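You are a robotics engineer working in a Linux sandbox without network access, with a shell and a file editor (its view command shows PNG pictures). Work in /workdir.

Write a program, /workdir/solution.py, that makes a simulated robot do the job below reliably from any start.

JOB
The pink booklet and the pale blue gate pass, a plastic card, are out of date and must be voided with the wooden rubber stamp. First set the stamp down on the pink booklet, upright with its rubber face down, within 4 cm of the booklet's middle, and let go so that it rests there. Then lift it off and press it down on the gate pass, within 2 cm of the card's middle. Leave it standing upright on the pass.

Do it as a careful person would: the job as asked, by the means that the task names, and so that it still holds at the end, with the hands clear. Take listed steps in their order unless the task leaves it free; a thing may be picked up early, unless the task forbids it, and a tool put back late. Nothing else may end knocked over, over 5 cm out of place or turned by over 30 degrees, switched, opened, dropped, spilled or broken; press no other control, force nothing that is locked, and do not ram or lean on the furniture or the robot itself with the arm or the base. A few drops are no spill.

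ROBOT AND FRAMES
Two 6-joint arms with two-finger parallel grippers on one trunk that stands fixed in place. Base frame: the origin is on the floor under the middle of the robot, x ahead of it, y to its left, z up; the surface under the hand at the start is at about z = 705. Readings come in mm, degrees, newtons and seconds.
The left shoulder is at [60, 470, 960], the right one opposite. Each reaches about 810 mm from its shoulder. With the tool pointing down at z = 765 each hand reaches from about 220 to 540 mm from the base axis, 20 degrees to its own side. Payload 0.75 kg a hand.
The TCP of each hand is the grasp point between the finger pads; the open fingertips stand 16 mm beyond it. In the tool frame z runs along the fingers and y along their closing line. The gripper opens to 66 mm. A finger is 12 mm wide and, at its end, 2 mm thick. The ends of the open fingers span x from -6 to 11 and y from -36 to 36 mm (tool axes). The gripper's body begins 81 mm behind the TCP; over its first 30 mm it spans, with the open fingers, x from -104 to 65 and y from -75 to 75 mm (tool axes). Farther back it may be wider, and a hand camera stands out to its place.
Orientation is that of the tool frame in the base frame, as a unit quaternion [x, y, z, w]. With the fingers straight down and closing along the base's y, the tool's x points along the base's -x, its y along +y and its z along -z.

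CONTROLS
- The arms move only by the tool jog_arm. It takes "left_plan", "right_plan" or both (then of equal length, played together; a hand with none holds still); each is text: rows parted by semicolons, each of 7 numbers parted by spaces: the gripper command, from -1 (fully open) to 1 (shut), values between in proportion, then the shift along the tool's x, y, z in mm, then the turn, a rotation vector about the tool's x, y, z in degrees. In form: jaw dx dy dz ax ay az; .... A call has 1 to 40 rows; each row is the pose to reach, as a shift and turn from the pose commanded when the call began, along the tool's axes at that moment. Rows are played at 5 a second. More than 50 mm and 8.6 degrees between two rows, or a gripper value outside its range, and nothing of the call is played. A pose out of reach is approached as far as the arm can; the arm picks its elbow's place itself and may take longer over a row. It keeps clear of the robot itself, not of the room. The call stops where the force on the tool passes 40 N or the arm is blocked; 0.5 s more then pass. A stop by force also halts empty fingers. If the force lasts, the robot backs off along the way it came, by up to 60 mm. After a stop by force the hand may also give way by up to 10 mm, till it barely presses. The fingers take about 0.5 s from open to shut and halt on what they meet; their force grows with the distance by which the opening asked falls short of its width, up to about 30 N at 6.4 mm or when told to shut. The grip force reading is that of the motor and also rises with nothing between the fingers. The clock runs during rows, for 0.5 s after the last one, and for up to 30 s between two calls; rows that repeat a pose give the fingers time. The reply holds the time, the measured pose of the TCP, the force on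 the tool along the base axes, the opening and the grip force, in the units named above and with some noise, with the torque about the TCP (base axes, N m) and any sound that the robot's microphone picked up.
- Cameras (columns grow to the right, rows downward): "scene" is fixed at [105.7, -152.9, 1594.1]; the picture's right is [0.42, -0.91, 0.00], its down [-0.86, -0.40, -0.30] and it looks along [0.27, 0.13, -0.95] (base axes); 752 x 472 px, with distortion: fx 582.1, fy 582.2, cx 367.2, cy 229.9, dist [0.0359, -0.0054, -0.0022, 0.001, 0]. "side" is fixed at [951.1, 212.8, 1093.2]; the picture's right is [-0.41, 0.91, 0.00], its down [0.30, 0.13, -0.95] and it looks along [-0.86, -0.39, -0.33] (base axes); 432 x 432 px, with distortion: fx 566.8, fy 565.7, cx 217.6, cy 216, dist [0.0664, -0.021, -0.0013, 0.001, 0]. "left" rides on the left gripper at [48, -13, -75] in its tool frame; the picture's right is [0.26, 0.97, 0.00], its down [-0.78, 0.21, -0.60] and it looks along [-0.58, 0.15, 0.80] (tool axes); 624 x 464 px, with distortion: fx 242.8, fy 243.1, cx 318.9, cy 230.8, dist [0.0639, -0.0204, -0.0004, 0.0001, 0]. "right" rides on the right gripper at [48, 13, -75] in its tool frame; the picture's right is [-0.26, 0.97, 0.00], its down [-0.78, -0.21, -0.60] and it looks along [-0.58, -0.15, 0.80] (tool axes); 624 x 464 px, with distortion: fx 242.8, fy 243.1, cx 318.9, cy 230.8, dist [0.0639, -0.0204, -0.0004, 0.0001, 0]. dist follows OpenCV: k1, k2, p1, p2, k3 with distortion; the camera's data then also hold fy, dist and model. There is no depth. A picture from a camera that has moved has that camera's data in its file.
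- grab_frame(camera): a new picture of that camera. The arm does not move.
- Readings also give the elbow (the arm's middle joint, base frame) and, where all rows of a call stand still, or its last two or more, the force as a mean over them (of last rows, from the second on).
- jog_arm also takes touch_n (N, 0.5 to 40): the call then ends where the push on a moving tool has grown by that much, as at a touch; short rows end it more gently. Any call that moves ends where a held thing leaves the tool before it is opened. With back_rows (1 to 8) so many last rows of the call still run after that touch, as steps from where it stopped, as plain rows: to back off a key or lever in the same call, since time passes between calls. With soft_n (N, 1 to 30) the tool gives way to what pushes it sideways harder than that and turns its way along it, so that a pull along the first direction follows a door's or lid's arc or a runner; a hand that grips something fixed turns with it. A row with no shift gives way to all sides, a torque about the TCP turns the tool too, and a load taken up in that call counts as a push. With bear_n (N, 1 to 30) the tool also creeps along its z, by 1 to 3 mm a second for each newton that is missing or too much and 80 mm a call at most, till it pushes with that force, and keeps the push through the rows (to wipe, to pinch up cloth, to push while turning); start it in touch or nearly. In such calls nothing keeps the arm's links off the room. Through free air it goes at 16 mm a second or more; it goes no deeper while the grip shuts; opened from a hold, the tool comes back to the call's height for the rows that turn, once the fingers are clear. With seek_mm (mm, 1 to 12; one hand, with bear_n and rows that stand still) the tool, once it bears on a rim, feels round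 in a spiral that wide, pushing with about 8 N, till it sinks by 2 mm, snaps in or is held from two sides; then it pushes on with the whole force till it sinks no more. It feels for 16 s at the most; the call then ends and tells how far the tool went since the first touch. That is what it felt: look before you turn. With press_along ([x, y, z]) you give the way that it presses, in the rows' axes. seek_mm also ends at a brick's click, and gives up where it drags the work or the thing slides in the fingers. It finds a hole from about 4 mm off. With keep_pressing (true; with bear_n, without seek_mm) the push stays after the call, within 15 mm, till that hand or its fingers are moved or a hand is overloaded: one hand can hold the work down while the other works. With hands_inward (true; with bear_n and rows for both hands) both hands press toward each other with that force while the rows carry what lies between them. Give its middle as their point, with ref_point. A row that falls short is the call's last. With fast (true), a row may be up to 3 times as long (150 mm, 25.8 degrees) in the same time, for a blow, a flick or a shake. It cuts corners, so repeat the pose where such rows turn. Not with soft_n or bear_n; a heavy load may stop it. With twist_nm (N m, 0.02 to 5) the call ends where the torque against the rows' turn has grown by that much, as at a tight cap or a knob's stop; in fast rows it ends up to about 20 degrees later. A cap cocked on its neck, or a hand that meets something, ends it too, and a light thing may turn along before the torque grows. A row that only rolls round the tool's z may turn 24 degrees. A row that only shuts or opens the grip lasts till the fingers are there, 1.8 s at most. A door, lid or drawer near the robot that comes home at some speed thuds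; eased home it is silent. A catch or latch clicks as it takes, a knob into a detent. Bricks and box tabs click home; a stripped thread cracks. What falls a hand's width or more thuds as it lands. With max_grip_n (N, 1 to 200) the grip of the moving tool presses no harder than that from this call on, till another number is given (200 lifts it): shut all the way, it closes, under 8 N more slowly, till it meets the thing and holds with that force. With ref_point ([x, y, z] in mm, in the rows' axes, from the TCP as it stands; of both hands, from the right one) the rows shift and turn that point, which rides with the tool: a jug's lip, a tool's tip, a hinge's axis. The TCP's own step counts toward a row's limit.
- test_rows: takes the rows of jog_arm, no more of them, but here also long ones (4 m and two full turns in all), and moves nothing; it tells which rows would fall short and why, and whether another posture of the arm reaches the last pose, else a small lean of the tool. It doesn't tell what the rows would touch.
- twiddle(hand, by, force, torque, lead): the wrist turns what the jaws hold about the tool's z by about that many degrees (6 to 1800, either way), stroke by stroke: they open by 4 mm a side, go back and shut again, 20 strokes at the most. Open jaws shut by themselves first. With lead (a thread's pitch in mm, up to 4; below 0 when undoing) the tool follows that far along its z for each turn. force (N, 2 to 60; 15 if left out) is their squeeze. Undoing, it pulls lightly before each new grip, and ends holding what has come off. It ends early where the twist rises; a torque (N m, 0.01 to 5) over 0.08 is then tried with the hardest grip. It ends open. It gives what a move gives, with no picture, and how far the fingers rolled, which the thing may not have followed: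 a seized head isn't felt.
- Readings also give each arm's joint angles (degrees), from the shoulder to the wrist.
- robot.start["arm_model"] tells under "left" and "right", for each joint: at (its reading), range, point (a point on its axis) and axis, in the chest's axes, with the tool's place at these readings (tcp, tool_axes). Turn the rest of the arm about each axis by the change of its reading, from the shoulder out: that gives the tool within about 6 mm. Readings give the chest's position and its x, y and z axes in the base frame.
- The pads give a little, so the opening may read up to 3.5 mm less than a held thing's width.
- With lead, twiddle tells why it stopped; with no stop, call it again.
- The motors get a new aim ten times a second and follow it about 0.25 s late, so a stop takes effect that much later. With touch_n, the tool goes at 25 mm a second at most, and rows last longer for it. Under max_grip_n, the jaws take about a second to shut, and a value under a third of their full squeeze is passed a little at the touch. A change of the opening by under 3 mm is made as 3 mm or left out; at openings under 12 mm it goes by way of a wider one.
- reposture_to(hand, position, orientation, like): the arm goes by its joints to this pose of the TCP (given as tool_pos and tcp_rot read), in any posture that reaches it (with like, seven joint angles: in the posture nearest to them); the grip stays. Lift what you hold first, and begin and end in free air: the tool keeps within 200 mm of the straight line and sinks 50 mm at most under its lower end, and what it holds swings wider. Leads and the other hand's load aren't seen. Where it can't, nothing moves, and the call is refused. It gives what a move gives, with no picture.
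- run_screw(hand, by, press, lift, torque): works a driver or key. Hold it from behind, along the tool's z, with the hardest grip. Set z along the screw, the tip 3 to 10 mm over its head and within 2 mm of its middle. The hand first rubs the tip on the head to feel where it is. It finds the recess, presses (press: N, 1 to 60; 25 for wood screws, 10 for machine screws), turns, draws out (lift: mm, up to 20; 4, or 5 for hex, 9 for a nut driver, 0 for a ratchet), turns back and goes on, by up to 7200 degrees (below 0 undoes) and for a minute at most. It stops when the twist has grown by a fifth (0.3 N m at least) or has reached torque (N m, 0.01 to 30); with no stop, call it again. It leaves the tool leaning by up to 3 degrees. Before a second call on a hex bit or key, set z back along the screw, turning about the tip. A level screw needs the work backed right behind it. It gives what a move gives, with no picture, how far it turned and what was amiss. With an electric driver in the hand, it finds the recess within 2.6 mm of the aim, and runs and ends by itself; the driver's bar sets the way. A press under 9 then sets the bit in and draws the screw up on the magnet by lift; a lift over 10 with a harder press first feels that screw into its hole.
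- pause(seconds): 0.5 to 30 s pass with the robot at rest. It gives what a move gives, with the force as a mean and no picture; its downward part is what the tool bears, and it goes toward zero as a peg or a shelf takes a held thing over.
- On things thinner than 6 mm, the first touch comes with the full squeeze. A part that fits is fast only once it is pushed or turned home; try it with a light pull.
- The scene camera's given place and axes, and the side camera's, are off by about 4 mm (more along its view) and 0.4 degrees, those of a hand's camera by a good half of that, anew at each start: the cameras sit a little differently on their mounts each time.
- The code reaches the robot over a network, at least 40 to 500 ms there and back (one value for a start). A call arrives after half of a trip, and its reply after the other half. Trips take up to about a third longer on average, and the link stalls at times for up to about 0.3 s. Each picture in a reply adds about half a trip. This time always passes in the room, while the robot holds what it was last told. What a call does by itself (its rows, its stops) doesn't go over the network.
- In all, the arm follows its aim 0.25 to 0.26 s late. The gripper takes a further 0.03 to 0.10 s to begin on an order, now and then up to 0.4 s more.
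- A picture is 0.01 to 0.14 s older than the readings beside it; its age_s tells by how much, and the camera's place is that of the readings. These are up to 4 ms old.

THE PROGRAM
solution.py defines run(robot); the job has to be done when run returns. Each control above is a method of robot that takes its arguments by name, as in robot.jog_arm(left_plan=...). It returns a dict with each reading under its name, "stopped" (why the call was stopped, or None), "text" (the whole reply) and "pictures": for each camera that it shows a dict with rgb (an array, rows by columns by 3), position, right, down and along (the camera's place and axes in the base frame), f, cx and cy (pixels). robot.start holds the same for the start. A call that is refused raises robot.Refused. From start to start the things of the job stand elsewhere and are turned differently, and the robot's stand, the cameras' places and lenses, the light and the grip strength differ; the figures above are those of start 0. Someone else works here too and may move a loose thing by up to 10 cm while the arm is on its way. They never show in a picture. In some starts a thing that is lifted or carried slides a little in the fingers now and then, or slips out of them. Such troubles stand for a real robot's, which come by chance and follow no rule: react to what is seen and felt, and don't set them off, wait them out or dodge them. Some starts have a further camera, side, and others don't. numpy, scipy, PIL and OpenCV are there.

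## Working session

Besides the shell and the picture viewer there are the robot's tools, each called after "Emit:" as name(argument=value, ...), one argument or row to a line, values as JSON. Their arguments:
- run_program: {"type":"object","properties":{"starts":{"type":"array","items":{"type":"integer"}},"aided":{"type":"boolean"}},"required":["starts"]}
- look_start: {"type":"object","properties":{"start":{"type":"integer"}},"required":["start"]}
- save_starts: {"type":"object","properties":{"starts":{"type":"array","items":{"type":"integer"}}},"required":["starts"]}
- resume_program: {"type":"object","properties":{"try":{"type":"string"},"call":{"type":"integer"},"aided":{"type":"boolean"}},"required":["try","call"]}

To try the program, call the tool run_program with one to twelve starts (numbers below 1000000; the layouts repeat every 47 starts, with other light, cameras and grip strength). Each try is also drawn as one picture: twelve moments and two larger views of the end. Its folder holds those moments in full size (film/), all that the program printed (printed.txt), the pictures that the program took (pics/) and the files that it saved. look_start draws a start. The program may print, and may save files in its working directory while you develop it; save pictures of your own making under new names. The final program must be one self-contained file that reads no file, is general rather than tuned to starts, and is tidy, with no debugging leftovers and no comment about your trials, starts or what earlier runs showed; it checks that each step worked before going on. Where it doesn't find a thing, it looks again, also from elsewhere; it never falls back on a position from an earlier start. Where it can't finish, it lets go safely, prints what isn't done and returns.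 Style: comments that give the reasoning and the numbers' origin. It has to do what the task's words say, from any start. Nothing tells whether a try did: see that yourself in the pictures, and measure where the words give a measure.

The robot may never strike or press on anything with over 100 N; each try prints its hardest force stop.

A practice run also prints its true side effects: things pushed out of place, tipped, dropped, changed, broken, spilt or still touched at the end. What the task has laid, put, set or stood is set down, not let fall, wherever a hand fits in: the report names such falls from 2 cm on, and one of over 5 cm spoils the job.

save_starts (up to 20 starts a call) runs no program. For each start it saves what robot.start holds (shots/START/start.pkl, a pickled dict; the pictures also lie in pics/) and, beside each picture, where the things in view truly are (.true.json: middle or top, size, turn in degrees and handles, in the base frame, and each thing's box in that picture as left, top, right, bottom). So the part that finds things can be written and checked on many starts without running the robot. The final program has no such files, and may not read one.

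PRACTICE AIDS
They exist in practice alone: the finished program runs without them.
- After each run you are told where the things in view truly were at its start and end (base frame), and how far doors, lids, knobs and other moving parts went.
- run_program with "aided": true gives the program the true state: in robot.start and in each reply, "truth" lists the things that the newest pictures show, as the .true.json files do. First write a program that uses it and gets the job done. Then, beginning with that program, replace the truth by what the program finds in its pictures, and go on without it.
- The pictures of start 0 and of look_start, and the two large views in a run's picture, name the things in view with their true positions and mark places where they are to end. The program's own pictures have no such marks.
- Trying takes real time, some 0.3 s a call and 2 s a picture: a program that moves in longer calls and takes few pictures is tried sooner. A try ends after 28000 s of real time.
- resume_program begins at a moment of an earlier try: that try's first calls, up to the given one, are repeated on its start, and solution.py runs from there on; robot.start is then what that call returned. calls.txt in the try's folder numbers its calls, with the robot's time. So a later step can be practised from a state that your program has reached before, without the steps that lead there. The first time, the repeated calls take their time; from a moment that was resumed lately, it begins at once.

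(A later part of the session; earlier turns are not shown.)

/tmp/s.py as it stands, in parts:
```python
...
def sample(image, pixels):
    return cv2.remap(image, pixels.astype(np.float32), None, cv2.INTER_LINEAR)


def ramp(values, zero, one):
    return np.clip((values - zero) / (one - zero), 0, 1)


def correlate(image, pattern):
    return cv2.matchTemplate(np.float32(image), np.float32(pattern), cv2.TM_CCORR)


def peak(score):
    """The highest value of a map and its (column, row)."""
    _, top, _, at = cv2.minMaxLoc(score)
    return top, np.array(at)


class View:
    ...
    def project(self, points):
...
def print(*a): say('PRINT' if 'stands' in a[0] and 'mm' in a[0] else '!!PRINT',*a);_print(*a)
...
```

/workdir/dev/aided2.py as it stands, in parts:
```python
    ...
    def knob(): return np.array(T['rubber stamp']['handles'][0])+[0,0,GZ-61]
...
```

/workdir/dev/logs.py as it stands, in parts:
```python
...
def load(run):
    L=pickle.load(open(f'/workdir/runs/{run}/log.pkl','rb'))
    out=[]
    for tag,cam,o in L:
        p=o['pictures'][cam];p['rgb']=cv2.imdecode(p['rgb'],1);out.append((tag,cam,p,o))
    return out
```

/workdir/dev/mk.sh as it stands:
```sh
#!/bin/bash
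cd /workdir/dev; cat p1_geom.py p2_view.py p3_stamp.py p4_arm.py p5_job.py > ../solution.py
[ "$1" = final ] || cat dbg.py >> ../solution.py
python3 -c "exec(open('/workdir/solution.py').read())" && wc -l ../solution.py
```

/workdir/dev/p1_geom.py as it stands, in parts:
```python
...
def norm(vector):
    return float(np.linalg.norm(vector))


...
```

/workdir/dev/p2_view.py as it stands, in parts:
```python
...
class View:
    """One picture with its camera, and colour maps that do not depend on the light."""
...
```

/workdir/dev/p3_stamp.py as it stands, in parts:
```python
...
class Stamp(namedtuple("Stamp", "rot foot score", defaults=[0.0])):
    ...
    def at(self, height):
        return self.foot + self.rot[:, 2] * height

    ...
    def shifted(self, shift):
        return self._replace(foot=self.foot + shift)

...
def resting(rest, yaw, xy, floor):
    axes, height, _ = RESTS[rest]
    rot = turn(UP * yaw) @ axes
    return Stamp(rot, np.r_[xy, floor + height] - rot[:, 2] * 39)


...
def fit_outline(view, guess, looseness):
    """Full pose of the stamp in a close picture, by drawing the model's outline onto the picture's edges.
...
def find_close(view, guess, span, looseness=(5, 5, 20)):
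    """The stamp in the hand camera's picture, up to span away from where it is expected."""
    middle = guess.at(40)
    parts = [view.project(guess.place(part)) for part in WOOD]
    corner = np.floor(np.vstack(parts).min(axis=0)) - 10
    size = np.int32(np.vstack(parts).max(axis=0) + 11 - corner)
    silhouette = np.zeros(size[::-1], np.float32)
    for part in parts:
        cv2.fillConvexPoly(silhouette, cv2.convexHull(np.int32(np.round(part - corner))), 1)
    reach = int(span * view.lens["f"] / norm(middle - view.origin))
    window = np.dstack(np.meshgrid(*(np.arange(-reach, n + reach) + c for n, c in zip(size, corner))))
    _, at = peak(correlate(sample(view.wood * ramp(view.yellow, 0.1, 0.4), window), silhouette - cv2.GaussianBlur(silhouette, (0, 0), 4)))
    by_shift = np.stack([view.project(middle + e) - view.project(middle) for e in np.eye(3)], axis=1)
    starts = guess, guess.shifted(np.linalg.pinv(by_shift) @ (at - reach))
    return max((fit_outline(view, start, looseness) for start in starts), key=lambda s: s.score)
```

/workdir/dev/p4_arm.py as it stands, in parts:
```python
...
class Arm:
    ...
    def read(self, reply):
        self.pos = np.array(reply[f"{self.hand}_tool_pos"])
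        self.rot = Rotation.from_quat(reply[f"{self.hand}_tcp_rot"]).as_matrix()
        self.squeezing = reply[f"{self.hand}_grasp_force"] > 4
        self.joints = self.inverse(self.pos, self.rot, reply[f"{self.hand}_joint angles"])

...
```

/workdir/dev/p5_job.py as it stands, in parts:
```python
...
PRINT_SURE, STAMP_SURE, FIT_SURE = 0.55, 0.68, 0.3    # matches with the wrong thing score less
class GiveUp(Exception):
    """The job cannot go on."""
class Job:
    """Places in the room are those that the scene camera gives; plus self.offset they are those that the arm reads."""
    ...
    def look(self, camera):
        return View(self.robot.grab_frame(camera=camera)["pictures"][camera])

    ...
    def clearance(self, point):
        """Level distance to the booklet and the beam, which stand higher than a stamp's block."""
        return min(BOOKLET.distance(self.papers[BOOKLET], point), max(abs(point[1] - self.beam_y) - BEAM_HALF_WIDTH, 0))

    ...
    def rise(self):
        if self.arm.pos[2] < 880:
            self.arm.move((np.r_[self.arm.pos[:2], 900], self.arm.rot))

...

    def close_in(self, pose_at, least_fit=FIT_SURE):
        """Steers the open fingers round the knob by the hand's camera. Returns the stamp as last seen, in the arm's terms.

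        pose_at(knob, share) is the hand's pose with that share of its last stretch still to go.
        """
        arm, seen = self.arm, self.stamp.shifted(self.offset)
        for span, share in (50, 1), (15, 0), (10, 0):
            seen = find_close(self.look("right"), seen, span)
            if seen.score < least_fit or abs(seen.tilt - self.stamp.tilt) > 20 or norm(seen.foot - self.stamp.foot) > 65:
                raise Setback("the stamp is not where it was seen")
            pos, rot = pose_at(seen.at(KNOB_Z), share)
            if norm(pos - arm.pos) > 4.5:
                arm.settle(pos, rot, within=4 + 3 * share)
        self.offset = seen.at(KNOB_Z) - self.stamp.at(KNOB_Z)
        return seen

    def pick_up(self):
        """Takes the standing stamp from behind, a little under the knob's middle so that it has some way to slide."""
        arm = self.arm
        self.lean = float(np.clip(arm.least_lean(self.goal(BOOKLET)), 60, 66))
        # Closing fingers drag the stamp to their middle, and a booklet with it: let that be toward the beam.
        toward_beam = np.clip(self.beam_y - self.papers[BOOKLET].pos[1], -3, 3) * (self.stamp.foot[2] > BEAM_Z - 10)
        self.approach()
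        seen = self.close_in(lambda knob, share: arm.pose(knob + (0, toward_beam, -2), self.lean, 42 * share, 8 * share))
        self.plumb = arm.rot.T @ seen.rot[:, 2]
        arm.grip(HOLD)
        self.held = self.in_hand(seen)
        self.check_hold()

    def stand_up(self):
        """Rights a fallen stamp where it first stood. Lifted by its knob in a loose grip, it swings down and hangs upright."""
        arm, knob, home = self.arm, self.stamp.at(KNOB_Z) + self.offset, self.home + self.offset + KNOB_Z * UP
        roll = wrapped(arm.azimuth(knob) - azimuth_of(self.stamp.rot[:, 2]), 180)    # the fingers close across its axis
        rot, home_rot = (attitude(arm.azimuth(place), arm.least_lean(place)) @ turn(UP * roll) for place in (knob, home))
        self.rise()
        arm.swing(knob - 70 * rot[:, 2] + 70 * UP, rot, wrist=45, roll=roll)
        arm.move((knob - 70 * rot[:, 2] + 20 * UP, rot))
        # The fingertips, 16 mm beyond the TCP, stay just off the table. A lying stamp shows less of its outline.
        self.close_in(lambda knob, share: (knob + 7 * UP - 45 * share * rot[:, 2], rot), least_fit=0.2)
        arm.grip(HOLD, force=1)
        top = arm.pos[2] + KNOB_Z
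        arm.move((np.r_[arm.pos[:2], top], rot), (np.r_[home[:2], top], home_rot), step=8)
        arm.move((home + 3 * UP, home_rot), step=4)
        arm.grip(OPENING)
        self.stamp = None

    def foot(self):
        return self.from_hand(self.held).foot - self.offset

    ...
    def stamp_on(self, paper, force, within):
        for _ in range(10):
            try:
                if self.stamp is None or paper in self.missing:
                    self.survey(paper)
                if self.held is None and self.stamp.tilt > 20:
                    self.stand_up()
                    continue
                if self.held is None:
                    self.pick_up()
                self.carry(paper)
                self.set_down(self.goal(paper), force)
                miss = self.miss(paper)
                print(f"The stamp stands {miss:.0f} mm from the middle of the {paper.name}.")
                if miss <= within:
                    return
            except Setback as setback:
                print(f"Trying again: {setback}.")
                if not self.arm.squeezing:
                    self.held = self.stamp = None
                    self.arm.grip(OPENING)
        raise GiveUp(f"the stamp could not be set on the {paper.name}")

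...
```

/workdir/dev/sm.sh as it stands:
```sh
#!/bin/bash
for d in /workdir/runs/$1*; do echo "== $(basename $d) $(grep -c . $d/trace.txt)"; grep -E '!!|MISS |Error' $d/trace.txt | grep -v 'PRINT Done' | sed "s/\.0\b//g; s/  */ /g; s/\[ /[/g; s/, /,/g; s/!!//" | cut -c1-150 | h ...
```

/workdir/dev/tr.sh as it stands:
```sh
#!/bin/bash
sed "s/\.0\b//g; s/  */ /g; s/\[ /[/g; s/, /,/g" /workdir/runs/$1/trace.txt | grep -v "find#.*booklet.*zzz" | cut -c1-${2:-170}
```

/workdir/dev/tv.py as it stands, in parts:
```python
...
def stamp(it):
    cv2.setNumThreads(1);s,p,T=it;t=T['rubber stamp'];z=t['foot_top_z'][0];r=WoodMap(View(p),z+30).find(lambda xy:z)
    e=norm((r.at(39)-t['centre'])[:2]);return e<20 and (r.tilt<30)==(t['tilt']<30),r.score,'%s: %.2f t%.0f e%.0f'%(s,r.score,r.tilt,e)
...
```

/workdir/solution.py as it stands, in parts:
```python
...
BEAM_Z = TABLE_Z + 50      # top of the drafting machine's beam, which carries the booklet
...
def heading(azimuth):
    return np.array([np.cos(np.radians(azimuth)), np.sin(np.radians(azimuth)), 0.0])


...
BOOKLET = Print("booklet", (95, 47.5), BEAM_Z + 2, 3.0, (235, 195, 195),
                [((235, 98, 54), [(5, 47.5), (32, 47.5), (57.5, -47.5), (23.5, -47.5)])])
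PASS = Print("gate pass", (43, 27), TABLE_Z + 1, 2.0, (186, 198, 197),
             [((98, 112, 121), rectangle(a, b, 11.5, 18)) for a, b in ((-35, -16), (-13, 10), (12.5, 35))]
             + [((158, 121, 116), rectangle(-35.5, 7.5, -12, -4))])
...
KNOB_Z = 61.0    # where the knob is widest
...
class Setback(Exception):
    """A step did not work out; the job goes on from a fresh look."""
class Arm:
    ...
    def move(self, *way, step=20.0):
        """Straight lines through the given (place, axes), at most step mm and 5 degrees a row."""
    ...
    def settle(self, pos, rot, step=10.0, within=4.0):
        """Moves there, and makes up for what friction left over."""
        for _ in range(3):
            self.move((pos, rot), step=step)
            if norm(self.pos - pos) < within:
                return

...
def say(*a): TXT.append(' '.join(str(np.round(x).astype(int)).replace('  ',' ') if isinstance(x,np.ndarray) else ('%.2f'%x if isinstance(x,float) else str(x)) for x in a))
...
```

View /workdir/dev/m1.png

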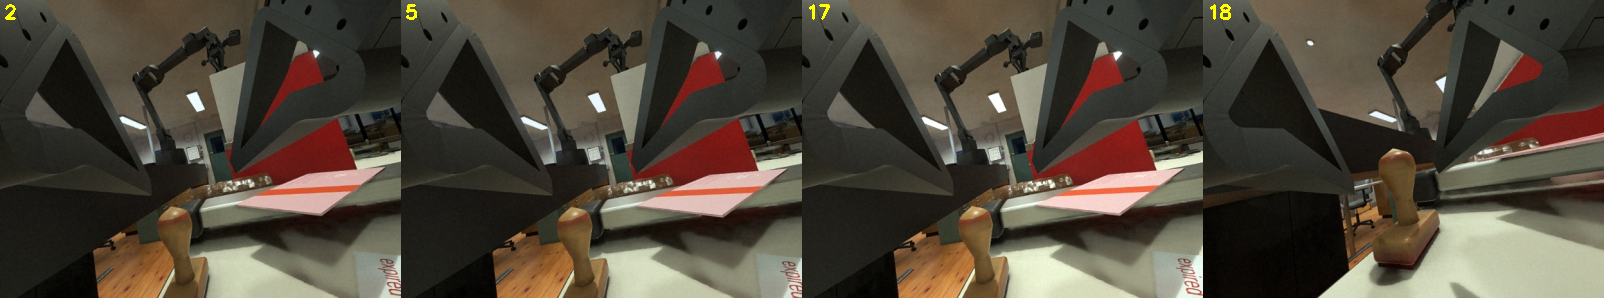

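```bash
cd /workdir/dev; cat logs.py; cat > fc.py <<'E'
import sys,glob,os,logs,time,pickle
from multiprocessing import Pool
exec(''.join(open(f).read() for f in('p1_geom.py','p2_view.py','p3_stamp.py')))
def cases():
    out=[]
    for d in sorted(glob.glob('../runs/0*')):
        n=os.path.basename(d)
        if int(n[:3])<12 or not os.path.exists(d+'/log.pkl'): continue
        try: L=logs.load(n)
        except Exception as e: continue
        k=0
        for t,c,p,o in L:
            if c!='right' or 'S' not in o.get('T',{}): continue
            S=o['T']['S'];kn=np.array(S['handles'][0]);d_=norm(kn-o['reading']['right_tool_pos'])
            if S['tilt']<3 and 70<d_<130 and o['reading']['right_finger_gap']>50 and k<4:
                out.append((n,t,p,S));k+=1
    return out
def one(c):
    n,t,p,S=c;v=View(p);rs=np.random.RandomState(1)
    g0=resting('upright',S['yaw'],S['centre'][:2],S['centre'][2]-39)
    R=[]
    for i in range(6):
        g=resting('upright',S['yaw']+rs.randn()*6,np.array(S['centre'][:2])+rs.randn(2)*7,S['centre'][2]-39)
        R.append(find_close(v,g,50))
    b=max(R,key=lambda s:s.score)
    return n,t,b.score,[ (r.score,norm(r.at(61)-b.at(61))) for r in R],b.at(61)-g0.at(61)
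if __name__=='__main__':
    C=cases();t0=time.time()
    with Pool(os.cpu_count()) as P: res=P.map(one,C)
    bad=wrong=0
    for n,t,b,R,e in res:
        nb=sum(s<0.3 for s,d in R);nw=sum(s>=0.3 and d>10 for s,d in R);bad+=nb;wrong+=nw
        if nb or nw or b<0.42: print(n,t,'%.2f'%b,' '.join('%.2f/%.0f'%r for r in R),np.round(e))
    print(len(res)*6,'low',bad,'wrong',wrong,'t',time.time()-t0)
E
nproc; OMP_NUM_THREADS=1 python3 fc.py
```

```text
import pickle,cv2,numpy as np
def load(run):
    L=pickle.load(open(f'/workdir/runs/{run}/log.pkl','rb'))
    out=[]
    for tag,cam,o in L:
        p=o['pictures'][cam];p['rgb']=cv2.imdecode(p['rgb'],1);out.append((tag,cam,p,o))
    return out
2
015_start103 43 0.64 0.64/0 0.64/0 0.64/0 0.11/10 0.64/0 0.64/0 [-18.  24.  12.]
015_start74 2 0.51 0.27/21 0.23/21 0.51/0 0.51/0 0.51/0 0.26/20 [ -9.  -6. -11.]
021_start120 2 0.54 0.54/0 0.28/36 0.54/0 0.54/0 0.54/0 0.54/0 [-7. 14. -6.]
021_start121 2 0.61 0.61/0 0.58/0 0.61/0 0.22/18 0.24/7 0.58/0 [ -9.  -8. -11.]
021_start121 5 0.62 0.62/0 0.57/1 0.62/0 0.19/17 0.20/17 0.57/1 [ -9.  -8. -10.]
021_start121 8 0.62 0.62/0 0.58/0 0.62/0 0.23/18 0.23/9 0.57/0 [ -9.  -8. -11.]
021_start121 11 0.62 0.62/0 0.57/1 0.61/0 0.20/19 0.21/18 0.57/1 [ -9.  -8. -11.]
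798 low 13 wrong 0 t 9.659109115600586
```

```bash
cd /workdir/dev; python3 - <<'E'
s=open('p3_stamp.py').read()
old=s[s.index("    _, at = peak(correlate(sample(view.wood * ramp"):]
new='''    wood = sample(view.wood * ramp(view.yellow, 0.1, 0.4), window)
    likeness = correlate(wood, silhouette - cv2.GaussianBlur(silhouette, (0, 0), 4))
    by_shift = np.stack([view.project(middle + e) - view.project(middle) for e in np.eye(3)], axis=1)
    best = fit_outline(view, guess, looseness)
    for _ in range(8):    # the wooden floor behind the table can look likelier than the stamp
        _, at = peak(likeness)
        cv2.circle(likeness, at.tolist(), 14, float(likeness.min()), -1)
        start = guess.shifted(np.linalg.pinv(by_shift) @ (at - reach))
        best = max(best, fit_outline(view, start, looseness), key=lambda s: s.score)
        if best.score > 0.45:
            break
    return best


'''
s=s.replace(old,new)
open('p3_stamp.py','w').write(s)
E
OMP_NUM_THREADS=1 python3 fc.py; sed -i 's/rs.randn(2)\*7/rs.randn(2)*12/' fc.py;  OMP_NUM_THREADS=1 python3 fc.py
```

```text
798 low 0 wrong 0 t 9.842943668365479
012_start103 3 0.59 0.59/0 0.16/29 0.59/0 0.15/63 0.59/0 0.59/0 [-16.  20.  12.]
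012_start103 18 0.67 0.64/1 0.19/49 0.64/1 0.16/36 0.67/0 0.67/0 [-21.  16.  12.]
012_start103 20 0.67 0.64/1 0.15/17 0.64/1 0.16/37 0.66/0 0.67/0 [-21.  17.  12.]
012_start103 33 0.57 0.57/0 0.13/44 0.57/0 0.12/31 0.56/0 0.57/0 [-15.  22.  13.]
015_start103 3 0.60 0.60/0 0.14/50 0.60/0 0.16/84 0.60/0 0.60/0 [-15.  20.  12.]
015_start103 21 0.61 0.61/0 0.20/45 0.61/1 0.11/38 0.61/0 0.61/0 [-19.  14.  12.]
015_start103 23 0.61 0.60/0 0.19/45 0.60/0 0.13/38 0.60/0 0.61/0 [-19.  14.  12.]
015_start103 43 0.64 0.64/0 0.22/47 0.64/0 0.16/41 0.64/0 0.64/0 [-18.  24.  12.]
016_start109 40 0.63 0.63/0 0.16/57 0.63/0 0.18/63 0.63/0 0.63/0 [-15.  24.   5.]
017_start111 42 0.60 0.56/1 0.59/0 0.56/1 0.60/0 0.14/10 0.59/0 [ 18. -31.   0.]
018_start117 20 0.59 0.59/0 0.38/9 0.58/0 0.31/13 0.58/0 0.58/0 [-21.  13.   7.]
018_start117 22 0.57 0.56/0 0.56/0 0.56/0 0.31/16 0.57/0 0.56/0 [-20.  14.   7.]
018_start117 42 0.58 0.57/1 0.20/28 0.56/2 0.27/17 0.58/0 0.57/0 [-14.  25.   1.]
019_start117 18 0.59 0.58/0 0.43/7 0.59/0 0.42/11 0.58/0 0.58/0 [-20.  15.   7.]
019_start117 40 0.57 0.56/1 0.20/32 0.55/2 0.20/23 0.57/0 0.55/0 [-15.  25.   2.]
798 low 23 wrong 3 t 10.869285345077515
```

```bash
cd /workdir/dev; python3 - <<'E'
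s=open('p5_job.py').read()
old=s[s.index("    def close_in"):s.index("    def pick_up")]
new='''    def close_in(self, pose_at, least_fit=FIT_SURE):
        """Steers the open fingers round the knob by the hand's camera. Returns the stamp as last seen, in the arm's terms.

        pose_at(knob, share) is the hand's pose with that share of its last stretch still to go.
        """
        arm, seen = self.arm, self.stamp.shifted(self.offset)
        for span, share in (50, 1), (15, 0), (10, 0):
            guess, seen = seen, find_close(self.look("right"), seen, span)
            if seen.score < least_fit and share:    # it may be at the picture's edge: look again from straight behind it
                arm.move(pose_at(guess.at(KNOB_Z), 1.8))
                seen = find_close(self.look("right"), guess, 65)
            if seen.score < least_fit or abs(seen.tilt - self.stamp.tilt) > 20 or norm(seen.foot - self.stamp.foot) > 65:
                raise Setback("the stamp is not where it was seen")
            pos, rot = pose_at(seen.at(KNOB_Z), share)
            if norm(pos - arm.pos) > 4.5:
                arm.settle(pos, rot, within=4 + 3 * share)
        self.offset = seen.at(KNOB_Z) - self.stamp.at(KNOB_Z)
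        return seen

'''
s=s.replace(old,new)
s=s.replace('''for place in (knob, home))
        self.rise()''','''for place in (knob, home))
        room = min(self.clearance(self.stamp.at(KNOB_Z) + side * rot[:, 1]) for side in (-45, 0, 45))    # for the open fingers
        if room < 8 and knob[2] < BEAM_Z:
            raise GiveUp("the stamp has fallen where the fingers would knock the booklet down")
        self.rise()''')
s=s.replace('''                if not self.arm.squeezing:
                    self.held = self.stamp = None''','''                if self.held is None or not self.arm.squeezing:
                    self.held = self.stamp = None''')
open('p5_job.py','w').write(s)
E
cat > fake_move.py <<'E'

_survey=Job.survey
def _fake_survey(s,w):
    _survey(s,w)
    if not ST.get('faked'):
        ST['faked']=1
        rs=np.random.RandomState(int(abs(s.stamp.foot[0])*7)%1000)
        ST['rs']=rs
        for _ in range(100):
            d=heading(rs.uniform(0,360))*rs.uniform(40,100);p=s.stamp.foot+d
            if s.clearance(p)>40 and 240<p[0]<450: break
        s.stamp=s.stamp.shifted(d);say('!!FAKE stamp',d)
Job.survey=_fake_survey
_carry=Job.carry
def _fake_carry(s,paper):
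    rs=ST['rs']
    if not ST.get(paper):
        ST[paper]=1;l=s.papers[paper]
        for _ in range(100):
            d=heading(rs.uniform(0,360))*rs.uniform(40,100) if paper is PASS else np.r_[rs.choice([-1,1])*rs.uniform(40,70),0,0]
            p=l.pos+d
            if (paper is BOOKLET or s.clearance(p)>20) and 260<p[0]<500: break
        s.papers[paper]=l._replace(pos=p,yaw=l.yaw+rs.uniform(-20,20));say('!!FAKE',paper.name,d)
    return _carry(s,paper)
Job.carry=_fake_carry
E
./mk.sh; cat fake_move.py >> ../solution.py
```

```text
1038 ../solution.py
```

Emit:
run_program(
  starts=[121,122,123,124,125,126],
  aided=true,
)

```text
start 121: the program ran to its end; ended at 120 s after 94 calls; force stops 0; side effects: none; picture: runs/022_start121/film.png
truly, at the start (base frame, mm): rubber stamp middle [230.0, -14.0, 744.0], turned -90.0 degrees; pink booklet middle [388.0, 84.0, 756.0], turned -138.0 degrees; expired gate pass middle [382.0, -25.0, 706.0], turned -120.0 degrees; sketch book middle [418.0, 262.0, 883.0], turned -91.0 degrees; rural architecture book middle [424.0, 290.0, 860.0], turned -91.0 degrees; stair catalogue middle [426.0, 338.0, 860.0], turned -91.0 degrees; filled bin bag middle [615.0, -165.0, 781.0]; magazine file middle [418.0, 303.0, 862.0], turned -91.0 degrees; bin bag roll middle [282.0, 198.0, 738.0], turned -93.0 degrees; bin bag roll tail middle [245.0, 302.0, 710.0], its own corners [[206.0, 367.0, 705.0], [199.0, 247.0, 710.0], [284.0, 242.0, 708.0], [290.0, 362.0, 705.0]], 96% lying open; drafting machine beam middle [588.0, 108.0, 740.0], slid to 0.0 (shut -420.0, open 20.0); drawing lamp upper arm middle [733.0, -9.0, 1080.0], turned to -0.0 degrees (shut -5.0, open 35.0); drafting tape middle [530.0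, -415.0, 714.0], turned -90.0 degrees
truly, at the end (base frame, mm): rubber stamp middle [383.0, -27.0, 745.0], turned -168.0 degrees; pink booklet middle [389.0, 91.0, 756.0], turned -139.0 degrees; expired gate pass middle [382.0, -25.0, 706.0], turned -120.0 degrees; stair catalogue middle [426.0, 338.0, 860.0], turned -91.0 degrees; filled bin bag middle [615.0, -165.0, 781.0]; sketch book middle [418.0, 262.0, 883.0], turned -91.0 degrees; rural architecture book middle [424.0, 290.0, 860.0], turned -91.0 degrees; bin bag roll middle [282.0, 198.0, 738.0], turned -93.0 degrees; drafting machine beam middle [588.0, 109.0, 740.0], slid to -0.1 (shut -420.0, open 20.0); magazine file middle [418.0, 303.0, 862.0], turned -91.0 degrees; folded drafting arm protractor head middle [432.0, 615.0, 766.0], turned to -0.0 degrees (shut -45.0, open 45.0); drafting tape middle [530.0, -415.0, 714.0], turned -90.0 degrees; drawing lamp upper arm middle [733.0, -9.0, 1080.0], turned to -0.0 degrees (shut -5.0, open 35.0); bin bag roll tail middle [245.0, 302.0, 710.0], its own corners [[206.0, 367.0, 705.0], [199.0, 247.0, 710.0], [284.0, 242.0, 708.0], [290.0, 362.0, 705.0]], 96% lying open
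truly, parts that move: drafting machine beam slides from -420 (shut) to 20 (open) mm: 0 at the start, -0.1 to 0 on the way, -0.1 at the end; drawing lamp upper arm turns from -5 (shut) to 35 (open) degrees: -0 at the start, -0 to -0 on the way, -0 at the end; folded drafting arm protractor head turns from -45 (shut) to 45 (open) degrees: -0 at the start, -0 to -0 on the way, -0 at the end; calculator one key slides from 0 (shut) to 3 (open) mm: -0 at the start, -0 to -0 on the way, -0 at the end; calculator four key slides from 0 (shut) to 3 (open) mm: -0 at the start, -0 to -0 on the way, -0 at the end; calculator two key slides from 0 (shut) to 3 (open) mm: -0 at the start, -0 to -0 on the way, -0 at the end; calculator seven key slides from 0 (shut) to 3 (open) mm: -0 at the start, -0 to -0 on the way, -0 at the end; calculator five key slides from 0 (shut) to 3 (open) mm: -0 at the start, -0 to -0 on the way, -0 at the end
Trying again: the stamp has been moved.
The stamp stands 15 mm from the middle of the booklet.
Trying again: the gate pass is no longer where it was.
The stamp stands 1 mm from the middle of the gate pass.

start 122: the program ran to its end; ended at 135 s after 88 calls; force stops 0; side effects: none; picture: runs/022_start122/film.png
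truly, at the start (base frame, mm): rubber stamp middle [359.0, -191.0, 744.0], turned -90.0 degrees; pink booklet middle [438.0, 84.0, 756.0], turned -138.0 degrees; expired gate pass middle [467.0, -160.0, 706.0], turned 70.0 degrees; sketch book middle [468.0, 262.0, 883.0], turned -91.0 degrees; garden catalogue middle [475.0, 276.0, 868.0], turned -91.0 degrees; bin bag roll middle [332.0, 198.0, 738.0], turned -93.0 degrees; rural architecture book middle [474.0, 290.0, 860.0], turned -91.0 degrees; stove catalogue middle [478.0, 303.0, 858.0], turned -91.0 degrees; ironwork catalogue middle [481.0, 314.0, 855.0], turned -91.0 degrees; magazine file middle [468.0, 303.0, 862.0], turned -91.0 degrees; roof light catalogue middle [483.0, 326.0, 853.0], turned -91.0 degrees; stair catalogue middle [476.0, 338.0, 860.0], turned -91.0 degrees; casement catalogue middle [481.0, 346.0, 858.0], turned -91.0 degrees; bin bag roll tail middle [295.0, 302.0, 710.0], its own corners [[256.0, 367.0, 705.0], [249.0, 247.0, 710.0], [334.0, 242.0, 708.0], [340.0, 362.0, 705.0]], 96% lying open; drafting machine beam middle [638.0, 108.0, 740.0], slid to 0.0 (shut -420.0, open 20.0); drafting tape middle [580.0, -415.0, 714.0], turned -90.0 degrees
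truly, at the end (base frame, mm): rubber stamp middle [465.0, -154.0, 745.0], turned -112.0 degrees; pink booklet middle [436.0, 84.0, 756.0], turned -138.0 degrees; expired gate pass middle [467.0, -160.0, 706.0], turned 70.0 degrees; filled bin bag middle [665.0, -165.0, 781.0]; stair catalogue middle [476.0, 338.0, 860.0], turned -91.0 degrees; casement catalogue middle [481.0, 346.0, 858.0], turned -91.0 degrees; drafting tape middle [580.0, -415.0, 714.0], turned -90.0 degrees; sketch book middle [468.0, 262.0, 883.0], turned -91.0 degrees; roof light catalogue middle [483.0, 326.0, 853.0], turned -91.0 degrees; ironwork catalogue middle [481.0, 314.0, 855.0], turned -91.0 degrees; stove catalogue middle [478.0, 303.0, 858.0], turned -91.0 degrees; rural architecture book middle [474.0, 290.0, 860.0], turned -91.0 degrees; garden catalogue middle [475.0, 276.0, 868.0], turned -91.0 degrees; eraser middle [560.0, -485.0, 711.0], turned -20.0 degrees; magazine file middle [468.0, 303.0, 862.0], turned -91.0 degrees; drafting machine beam middle [638.0, 108.0, 740.0], slid to 0.0 (shut -420.0, open 20.0)
truly, parts that move: drafting machine beam slides from -420 (shut) to 20 (open) mm: 0 at the start, 0 to 0.1 on the way, 0 at the end; calculator four key slides from 0 (shut) to 3 (open) mm: -0 at the start, -0 to -0 on the way, -0 at the end; calculator five key slides from 0 (shut) to 3 (open) mm: -0 at the start, -0 to -0 on the way, -0 at the end
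Trying again: the stamp has been moved.
The stamp stands 25 mm from the middle of the booklet.
The stamp stands 6 mm from the middle of the gate pass.

start 123: the program ran to its end; ended at 143 s after 125 calls; force stops 0; side effects: none; picture: runs/022_start123/film.png
truly, at the start (base frame, mm): rubber stamp middle [376.0, -120.0, 744.0], turned -90.0 degrees; pink booklet middle [488.0, 134.0, 756.0], turned -138.0 degrees; expired gate pass middle [430.0, 8.0, 706.0], turned 47.0 degrees; sketch book middle [518.0, 312.0, 883.0], turned -91.0 degrees; stair catalogue middle [526.0, 388.0, 860.0], turned -91.0 degrees; magazine file middle [518.0, 353.0, 862.0], turned -91.0 degrees; bin bag roll middle [382.0, 248.0, 738.0], turned -93.0 degrees; bin bag roll tail middle [345.0, 352.0, 710.0], its own corners [[306.0, 417.0, 705.0], [299.0, 297.0, 710.0], [384.0, 292.0, 708.0], [390.0, 412.0, 705.0]], 96% lying open; drafting machine beam middle [688.0, 158.0, 740.0], slid to 0.0 (shut -420.0, open 20.0); filled bin bag middle [715.0, -115.0, 781.0]; drafting tape middle [630.0, -365.0, 714.0], turned -90.0 degrees; eraser middle [610.0, -435.0, 711.0], turned -20.0 degrees
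truly, at the end (base frame, mm): rubber stamp middle [424.0, 14.0, 745.0], turned -74.0 degrees; pink booklet middle [490.0, 136.0, 756.0], turned -138.0 degrees; expired gate pass middle [430.0, 8.0, 706.0], turned 47.0 degrees; bin bag roll middle [382.0, 248.0, 738.0], turned -93.0 degrees; sketch book middle [518.0, 312.0, 883.0], turned -91.0 degrees; stair catalogue middle [526.0, 388.0, 860.0], turned -91.0 degrees; filled bin bag middle [715.0, -115.0, 781.0]; magazine file middle [518.0, 353.0, 862.0], turned -91.0 degrees; drafting machine beam middle [688.0, 158.0, 740.0], slid to -0.0 (shut -420.0, open 20.0); bin bag roll tail middle [345.0, 352.0, 710.0], its own corners [[306.0, 417.0, 705.0], [299.0, 297.0, 710.0], [384.0, 292.0, 708.0], [390.0, 412.0, 705.0]], 96% lying open
truly, parts that move: drafting machine beam slides from -420 (shut) to 20 (open) mm: 0 at the start, 0 to 0 on the way, -0 at the end; calculator one key slides from 0 (shut) to 3 (open) mm: -0 at the start, -0 to -0 on the way, -0 at the end; calculator two key slides from 0 (shut) to 3 (open) mm: -0 at the start, -0 to -0 on the way, -0 at the end; calculator four key slides from 0 (shut) to 3 (open) mm: -0 at the start, -0 to -0 on the way, -0 at the end; calculator three key slides from 0 (shut) to 3 (open) mm: -0 at the start, -0 to -0 on the way, -0 at the end; calculator five key slides from 0 (shut) to 3 (open) mm: -0 at the start, -0 to -0 on the way, -0 at the end; calculator seven key slides from 0 (shut) to 3 (open) mm: -0 at the start, -0 to -0 on the way, -0 at the end; calculator six key slides from 0 (shut) to 3 (open) mm: -0 at the start, -0 to -0 on the way, -0 at the end
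Trying again: the stamp has been moved.
The stamp stands 33 mm from the middle of the booklet.
Trying again: the stamp is not in the fingers.
Trying again: the right arm was stopped: stopped in row 2 (right hand): the held thing left the tool; the commanded pose is now the measured one.
The stamp stands 8 mm from the middle of the gate pass.

start 124: the program ran to its end; ended at 96 s after 87 calls; force stops 0; side effects: none; picture: runs/022_start124/film.png
truly, at the start (base frame, mm): rubber stamp middle [309.0, -80.0, 744.0], turned -90.0 degrees; pink booklet middle [438.0, 84.0, 756.0], turned -138.0 degrees; expired gate pass middle [462.0, -192.0, 706.0], turned 27.0 degrees; sketch book middle [468.0, 262.0, 883.0], turned -91.0 degrees; bin bag roll middle [332.0, 198.0, 738.0], turned -93.0 degrees; magazine file middle [468.0, 303.0, 862.0], turned -91.0 degrees; stair catalogue middle [476.0, 338.0, 860.0], turned -91.0 degrees; bin bag roll tail middle [295.0, 302.0, 710.0], its own corners [[256.0, 367.0, 705.0], [249.0, 247.0, 710.0], [334.0, 242.0, 708.0], [340.0, 362.0, 705.0]], 96% lying open; drafting machine beam middle [638.0, 108.0, 740.0], slid to 0.0 (shut -420.0, open 20.0); filled bin bag middle [665.0, -165.0, 781.0]; drafting tape middle [580.0, -415.0, 714.0], turned -90.0 degrees; eraser middle [560.0, -485.0, 711.0], turned -20.0 degrees
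truly, at the end (base frame, mm): rubber stamp middle [460.0, -189.0, 745.0], turned -132.0 degrees; pink booklet middle [439.0, 86.0, 756.0], turned -138.0 degrees; expired gate pass middle [462.0, -192.0, 706.0], turned 27.0 degrees; filled bin bag middle [665.0, -165.0, 781.0]; drafting tape middle [580.0, -415.0, 714.0], turned -90.0 degrees; stair catalogue middle [476.0, 338.0, 860.0], turned -91.0 degrees; sketch book middle [468.0, 262.0, 883.0], turned -91.0 degrees; eraser middle [560.0, -485.0, 711.0], turned -20.0 degrees; magazine file middle [468.0, 303.0, 862.0], turned -91.0 degrees; clutch pencil middle [590.0, -570.0, 710.0], turned 2.0 degrees; folded drafting arm protractor head middle [482.0, 615.0, 766.0], turned to -0.0 degrees (shut -45.0, open 45.0); drafting machine beam middle [638.0, 108.0, 740.0], slid to -0.0 (shut -420.0, open 20.0)
truly, parts that move: drafting machine beam slides from -420 (shut) to 20 (open) mm: 0 at the start, -0.1 to 0 on the way, -0 at the end; folded drafting arm protractor head turns from -45 (shut) to 45 (open) degrees: -0 at the start, -0 to -0 on the way, -0 at the end; calculator plus key slides from 0 (shut) to 3 (open) mm: -0 at the start, -0 to -0 on the way, -0 at the end; drawing lamp upper arm turns from -5 (shut) to 35 (open) degrees: -0 at the start, -0 to -0 on the way, -0 at the end
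Trying again: the stamp has been moved.
The stamp stands 25 mm from the middle of the booklet.
The stamp stands 4 mm from the middle of the gate pass.

start 125: the program ran to its end; ended at 106 s after 87 calls; force stops 0; side effects: none; picture: runs/022_start125/film.png
truly, at the start (base frame, mm): rubber stamp middle [280.0, -14.0, 744.0], turned -90.0 degrees; pink booklet middle [438.0, 84.0, 756.0], turned -138.0 degrees; expired gate pass middle [460.0, -69.0, 706.0], turned -132.0 degrees; sketch book middle [468.0, 262.0, 883.0], turned -91.0 degrees; rural architecture book middle [474.0, 290.0, 860.0], turned -91.0 degrees; stove catalogue middle [478.0, 303.0, 858.0], turned -91.0 degrees; bin bag roll middle [332.0, 198.0, 738.0], turned -93.0 degrees; ironwork catalogue middle [481.0, 314.0, 855.0], turned -91.0 degrees; roof light catalogue middle [483.0, 326.0, 853.0], turned -91.0 degrees; stair catalogue middle [476.0, 338.0, 860.0], turned -91.0 degrees; magazine file middle [468.0, 303.0, 862.0], turned -91.0 degrees; casement catalogue middle [481.0, 346.0, 858.0], turned -91.0 degrees; bin bag roll tail middle [295.0, 302.0, 710.0], its own corners [[256.0, 367.0, 705.0], [249.0, 247.0, 710.0], [334.0, 242.0, 708.0], [340.0, 362.0, 705.0]], 96% lying open; drafting machine beam middle [638.0, 108.0, 740.0], slid to 0.0 (shut -420.0, open 20.0); filled bin bag middle [665.0, -165.0, 781.0]
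truly, at the end (base frame, mm): rubber stamp middle [456.0, -69.0, 745.0], turned -134.0 degrees; pink booklet middle [437.0, 86.0, 756.0], turned -138.0 degrees; expired gate pass middle [460.0, -69.0, 706.0], turned -131.0 degrees; filled bin bag middle [665.0, -165.0, 781.0]; stair catalogue middle [476.0, 338.0, 860.0], turned -91.0 degrees; casement catalogue middle [481.0, 346.0, 858.0], turned -91.0 degrees; sketch book middle [468.0, 262.0, 883.0], turned -91.0 degrees; roof light catalogue middle [483.0, 326.0, 853.0], turned -91.0 degrees; ironwork catalogue middle [481.0, 314.0, 855.0], turned -91.0 degrees; stove catalogue middle [478.0, 303.0, 858.0], turned -91.0 degrees; rural architecture book middle [474.0, 290.0, 860.0], turned -91.0 degrees; bin bag roll middle [332.0, 198.0, 738.0], turned -93.0 degrees; drafting machine beam middle [638.0, 109.0, 740.0], slid to -0.1 (shut -420.0, open 20.0); magazine file middle [468.0, 303.0, 862.0], turned -91.0 degrees; folded drafting arm protractor head middle [482.0, 615.0, 766.0], turned to -0.0 degrees (shut -45.0, open 45.0); drawing lamp upper arm middle [783.0, -9.0, 1080.0], turned to -0.0 degrees (shut -5.0, open 35.0)
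truly, parts that move: drafting machine beam slides from -420 (shut) to 20 (open) mm: 0 at the start, -0.1 to 0 on the way, -0.1 at the end; folded drafting arm protractor head turns from -45 (shut) to 45 (open) degrees: -0 at the start, -0 to -0 on the way, -0 at the end; drawing lamp upper arm turns from -5 (shut) to 35 (open) degrees: -0 at the start, -0 to -0 on the way, -0 at the end
Trying again: the stamp has been moved.
The stamp stands 22 mm from the middle of the booklet.
The stamp stands 3 mm from the middle of the gate pass.

start 126: the program ran to its end; ended at 116 s after 92 calls; force stops 0; side effects: none; picture: runs/022_start126/film.png
truly, at the start (base frame, mm): rubber stamp middle [307.0, -143.0, 744.0], turned -90.0 degrees; pink booklet middle [388.0, 84.0, 756.0], turned -138.0 degrees; expired gate pass middle [384.0, -203.0, 706.0], turned 48.0 degrees; sketch book middle [418.0, 263.0, 883.0], turned -91.0 degrees; garden catalogue middle [425.0, 276.0, 868.0], turned -91.0 degrees; rural architecture book middle [424.0, 290.0, 860.0], turned -91.0 degrees; filled bin bag middle [615.0, -165.0, 781.0]; stove catalogue middle [428.0, 303.0, 858.0], turned -91.0 degrees; bin bag roll middle [282.0, 198.0, 738.0], turned -93.0 degrees; ironwork catalogue middle [431.0, 314.0, 855.0], turned -91.0 degrees; drafting tape middle [530.0, -415.0, 714.0], turned -90.0 degrees; magazine file middle [418.0, 303.0, 862.0], turned -91.0 degrees; roof light catalogue middle [433.0, 326.0, 853.0], turned -91.0 degrees; stair catalogue middle [426.0, 338.0, 860.0], turned -91.0 degrees; casement catalogue middle [431.0, 346.0, 858.0], turned -91.0 degrees; drafting machine beam middle [588.0, 109.0, 740.0], slid to 0.0 (shut -420.0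, open 20.0)
truly, at the end (base frame, mm): rubber stamp middle [380.0, -201.0, 745.0], turned -118.0 degrees; pink booklet middle [388.0, 87.0, 756.0], turned -138.0 degrees; expired gate pass middle [384.0, -203.0, 706.0], turned 48.0 degrees; stair catalogue middle [426.0, 338.0, 860.0], turned -91.0 degrees; casement catalogue middle [431.0, 346.0, 858.0], turned -91.0 degrees; drafting tape middle [530.0, -415.0, 714.0], turned -90.0 degrees; filled bin bag middle [615.0, -165.0, 781.0]; roof light catalogue middle [433.0, 326.0, 853.0], turned -91.0 degrees; sketch book middle [418.0, 263.0, 883.0], turned -91.0 degrees; ironwork catalogue middle [431.0, 314.0, 855.0], turned -91.0 degrees; stove catalogue middle [428.0, 303.0, 858.0], turned -91.0 degrees; rural architecture book middle [424.0, 290.0, 860.0], turned -91.0 degrees; garden catalogue middle [425.0, 276.0, 868.0], turned -91.0 degrees; eraser middle [510.0, -485.0, 711.0], turned -20.0 degrees; magazine file middle [418.0, 303.0, 862.0], turned -91.0 degrees; clutch pencil middle [540.0, -570.0, 710.0], turned 2.0 degrees
truly, parts that move: drafting machine beam slides from -420 (shut) to 20 (open) mm: 0 at the start, -0.1 to 0 on the way, -0.1 at the end; calculator clear key slides from 0 (shut) to 3 (open) mm: -0 at the start, -0 to -0 on the way, -0 at the end; calculator one key slides from 0 (shut) to 3 (open) mm: -0 at the start, -0 to -0 on the way, -0 at the end; calculator four key slides from 0 (shut) to 3 (open) mm: -0 at the start, -0 to -0 on the way, -0 at the end; calculator zero key slides from 0 (shut) to 3 (open) mm: -0 at the start, -0 to -0 on the way, -0 at the end; calculator two key slides from 0 (shut) to 3 (open) mm: -0 at the start, -0 to -0 on the way, -0 at the end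; calculator seven key slides from 0 (shut) to 3 (open) mm: -0 at the start, -0 to -0 on the way, -0 at the end
Trying again: the stamp has been moved.
The stamp stands 25 mm from the middle of the booklet.
The stamp stands 4 mm from the middle of the gate pass.
```

```bash
cd /workdir; dev/sm.sh 022 24; dev/tr.sh 022_start123 | awk '/MISS booklet/{f=1} f' | head -90
```

```text
== 022_start121 130
FAKE stamp [47 -11 0];PRINT Trying again: the stamp has been moved.;FAKE booklet [-49 0 0]; TRACKED booklet [49 1 0]; TRACKED booklet [4 7 0];MISS booklet 14.66 true [-11 7 1] tilt 0;FAKE gate pass [56 -27 0]; MISSING ['gate pass'];PRINT Trying again: the gate pass is no longer where it was.; TRACKED gate pass [-57 25 0];MISS gate pass 0.58 true [1 -2 0] tilt 0;
== 022_start122 113
FAKE stamp [-27 -33 0];PRINT Trying again: the stamp has been moved.;FAKE booklet [-51 0 0]; TRACKED booklet [49 1 0];MISS booklet 25.29 true [-15 21 1] tilt 0;FAKE gate pass [12 47 0]; TRACKED gate pass [-11 -47 0];MISS gate pass 6.48 true [-2 6 0] tilt 0;
== 022_start123 166
FAKE stamp [42 -65 0];PRINT Trying again: the stamp has been moved.;FAKE booklet [-47 0 0]; TRACKED booklet [49 -2 0]; HOLD [1 -1 -4 -2 4 5] True; jogB t50 [463 177 811] F [-17 -19 10] g 25.60 8 j [5 1 -6]  right hand out of reach,approached as far as the arm can: row 3 (row 3: joint 2 at its en;MISS booklet 32.80 true [-21 23 1] tilt 0;FAKE gate pass [-1 -44 0];PRINT Trying again: the stamp is not in the fingers.; TRACKED gate pass [-1 41 0]; jog t89 [463 173 830] F [-4 -8 1] g 23.00 0 j [-2 3 2] stopped in row 2 (right hand): the held thing left the tool; the commanded pose is now the mea;PRINT Trying again: the right arm was stopped: stopped in row 2 (right hand): the held thing left the tool; the commanded pose is now the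 measured one; HOLD [-13 -1 -10 0 -1 -1] True;MISS gate pass 8.06 true [-6 6 0] tilt 0;
== 022_start124 112
FAKE stamp [80 -27 0];PRINT Trying again: the stamp has been moved.;FAKE booklet [43 0 0]; TRACKED booklet [-41 1 0];MISS booklet 25.04 true [-11 22 1] tilt 0;FAKE gate pass [-69 50 0]; TRACKED gate pass [71 -49 0];MISS gate pass 3.67 true [-2 3 0] tilt 0;
== 022_start125 112
FAKE stamp [65 -31 0];PRINT Trying again: the stamp has been moved.;FAKE booklet [57 0 0]; TRACKED booklet [-59 1 0];MISS booklet 22.39 true [-13 20 1] tilt 0;FAKE gate pass [-9 -49 0]; TRACKED gate pass [11 49 0];MISS gate pass 3.40 true [-4 0 0] tilt 0;
== 022_start126 127
FAKE stamp [-55 0 0];PRINT Trying again: the stamp has been moved.;FAKE booklet [-49 0 0]; TRACKED booklet [49 1 0];MISS booklet 25.49 true [-13 20 1] tilt 0;FAKE gate pass [1 60 0]; TRACKED gate pass [-1 -59 0];MISS gate pass 3.64 true [-4 2 0] tilt 0;
MISS booklet 32.80 true [-21 23 1] tilt 0
PRINT The stamp stands 33 mm from the middle of the booklet.
PICK_UP offset [-6 26 -6]
 close#22 0.69 tilt 4 d [1 -6 0] err [-10 14 -7] inhand [23 1 87] T [470,159,796] 0
 jog t61 [439 139 821] F [-11 -19 7] g 54.60 0 j [0 -10 0] 
 close#23 0.65 tilt 4 d [0 1 0] err [-11 15 -6] inhand [-8 1 41] T [470,159,796] 0
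 jog t62 [458 178 807] F [-13 -26 7] g 54.60 0 j [-2 2 2] 
 close#24 0.61 tilt 5 d [3 -1 1] err [-7 14 -5] inhand [-4 -6 -4] T [470,159,796] 0
 jog t64 [464 177 813] F [5 7 -10] g 54.60 0 j [3 2 -3] 
 jog t65 [465 177 816] F [8 12 -4] g 26.00 11 j [4 2 -4] 
 close#25 0.59 tilt 5 d [0 0 0] err [-7 14 -6] inhand [4 -1 -3] T [470,159,797] 0
!!FAKE gate pass [-1 -44 0]
CARRY offset [-3 20 -5]
 jog t66 [464 176 835] F [19 24 -12] g 27.10 0 j [4 4 -3] 
 close#26 0.59 tilt 8 d [1 -3 -16] err [-13 15 -2] inhand [19 -2 2] T [476,155,796] 0
!!PRINT Trying again: the stamp is not in the fingers.
 jog t68 [464 175 836] F [13 17 -8] g 54.00 0 j [4 4 -5] 
SURVEY offset [-3 20 -5]
 jog t70 [464 174 902] F [-2 0 -8] g 54.00 0 j [1 11 -1] 
 rep t72 [437 -435 909] F [12 2 -5] g 54.00 0 j [1 -15 -1] 
 find#27 g 0.66 v1 err [-6 -8 0]
 !!TRACKED gate pass [-1 41 0]
 findS#27 0.79 tilt 0 [471 150 796] err [-5 -5 0]
PICK_UP offset [-3 20 -5]
 rep t76 [427 103 922] F [-11 -16 2] g 54.00 0 j [4 -4 -4] 
 jog t77 [426 104 850] F [-7 -11 6] g 54.00 0 j [-1 -12 1] 
 close#29 0.70 tilt 4 d [-5 1 -1] err [-13 15 -6] inhand [3 3 84] T [476,155,796] 0
 jog t80 [438 135 804] F [-11 -17 7] g 54.00 0 j [-1 -10 1] 
 jog t81 [440 138 810] F [-1 1 -8] g 54.00 0 j [0 -10 0] 
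 jog t82 [441 136 817] F [11 18 -10] g 54.00 0 j [0 -10 0] 
 close#30 0.64 tilt 5 d [1 1 0] err [-12 15 -6] inhand [-12 -1 39] T [476,155,796] 0
 jog t84 [465 169 802] F [-16 -24 7] g 54.00 0 j [0 1 0] 
 jog t85 [465 174 810] F [0 -2 -8] g 54.00 0 j [0 1 0] 
 close#31 0.59 tilt 5 d [4 -1 1] err [-8 14 -5] inhand [-1 -6 -3] T [476,155,796] 0
 jog t87 [465 175 813] F [11 16 -3] g 26.00 9 j [0 1 0] 
 close#32 0.57 tilt 6 d [-5 3 0] err [-7 14 -6] inhand [1 -1 -3] T [472,158,797] 2
CARRY offset [-3 20 -5]
 jog t89 [463 173 830] F [-4 -8 1] g 23.00 0 j [-2 3 2] stopped in row 2 (right hand): the held thing left the tool; the commanded pose is now the measured one !!
!!PRINT Trying again: the right arm was stopped: stopped in row 2 (right hand): the held thing left the tool; the commanded pose is now the measured one.
 jog t90 [463 173 831] F [-4 -9 2] g 54.00 0 j [-2 3 2] 
SURVEY offset [-3 20 -5]
 jog t92 [462 173 906] F [-1 -1 -8] g 54.00 0 j [2 9 -2] 
 rep t95 [437 -436 909] F [13 1 -5] g 54.00 0 j [-1 -14 1] 
 findS#33 0.79 tilt 0 [466 153 796] err [-6 -4 0]
PICK_UP offset [-3 20 -5]
 rep t98 [423 106 922] F [-10 -15 1] g 54.00 0 j [0 -4 0] 
 jog t100 [421 106 849] F [-8 -14 6] g 54.00 0 j [0 -12 0] 
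 close#35 0.68 tilt 4 d [-3 0 -1] err [-12 15 -7] inhand [1 2 85] T [472,157,796] 0
 jog t102 [436 137 806] F [-11 -19 7] g 54.00 0 j [-1 -10 1] 
 jog t103 [438 138 809] F [0 -2 -8] g 54.00 0 j [1 -10 -1] 
 jog t104 [436 139 816] F [12 21 -10] g 54.00 0 j [-1 -10 1] 
 close#36 0.64 tilt 5 d [0 1 0] err [-12 16 -6] inhand [-14 -3 40] T [472,157,796] 0
 jog t106 [460 174 802] F [-12 -26 8] g 54.00 0 j [-3 1 3] 
 jog t107 [460 176 806] F [-1 -3 -8] g 54.00 0 j [-3 2 3] 
 close#37 0.58 tilt 5 d [4 -2 1] err [-8 14 -5] inhand [-5 -5 -5] T [472,157,796] 0
 jog t108 [463 175 810] F [16 30 -11] g 54.00 0 j [-2 1 2] 
 jog t110 [463 174 810] F [1 3 -2] g 26.00 8 j [-1 1 1] 
 close#38 0.55 tilt 5 d [-1 1 -1] err [-7 14 -6] inhand [-1 -1 -3] T [470,158,796] 1
CARRY offset [-3 19 -5]
 jog t111 [464 174 831] F [14 27 -11] g 26.00 8 j [-3 2 4] 
 close#39 0.57 tilt 4 d [1 1 -1] err [-7 15 -6] inhand [-1 -1 -2] T [471,157,817] 1
 see#40 NONE
 find#40 b 0.33 v0.9 err [74 121 1]
 jog t114 [430 97 835] F [10 17 -10] g 25.40 8 j [-1 -17 0] 
 close#41 0.57 tilt 8 d [-2 -3 0] err [-9 16 -5] inhand [0 -1 -5] T [438,76,821] 4
 see#42 NONE
 find#42 g 0.46 v0.2 err [-34 -54 0]
 jog t116 [397 23 835] F [8 14 -10] g 25.40 7 j [-1 -29 0] 
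 close#43 0.55 tilt 8 d [0 0 0] err [-9 17 -5] inhand [0 -1 -4] T [405,1,820] 4
 see#44 0.71 d [3 -10 0] err [-1 -12 0]
 find#44 g 0.52 v0.3 err [-72 -134 0]
 jog t119 [400 23 784] F [-6 -10 9] g 25.40 8 j [0 -36 0] 
 close#45 0.49 tilt 7 d [0 1 0] err [-9 18 -5] inhand [0 -1 -4] T [409,2,768] 4
 see#46 0.70 d [2 -2 0] err [-2 -11 1]
 find#46 g 0.38 v0.3 err [-94 -34 0]
 jog t122 [364 -36 782] F [5 10 -12] g 25.40 8 j [0 -46 0] 
 close#47 0.50 tilt 7 d [2 1 0] err [-8 20 -5] inhand [-1 -1 -2] T [373,-58,767] 5
 see#48 0.79 d [0 2 0] err [-1 -8 1]
 jog t124 [415 35 782] F [-9 -11 7] g 25.40 8 j [0 -32 0] 
 close#49 0.48 tilt 7 d [-1 -1 0] err [-9 17 -5] inhand [0 -1 -4] T [424,14,767] 4
 see#50 0.68 d [-2 -2 0] err [-4 -11 0]
 find#50 g 0.41 v0.2 err [-72 -130 0]
SET_DOWN offset [-5 27 -5]
 jog t126 [415 33 769] F [-7 -10 8] g 25.40 7 j [0 -33 0] 
 close#51 0.44 tilt 7 d [0 0 0] err [-9 18 -5] inhand [0 -1 -4] T [424,12,754] 4
 jog t128 [416 35 761] F [-6 -9 8] g 25.40 8 j [0 -34 0] 
 jogB t132 [421 42 748] F [-3 -6 14] g 25.20 7 j [0 -37 0] 
 jog t133 [417 37 745] F [6 9 -9] g 24.60 6 j [0 -35 0] 
 close#52 0.50 tilt 4 d [0 -1 14] err [-10 19 -5] inhand [-13 -1 -10] T [425,14,745] 0
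 !!HOLD [-13 -1 -10 0 -1 -1] True
```

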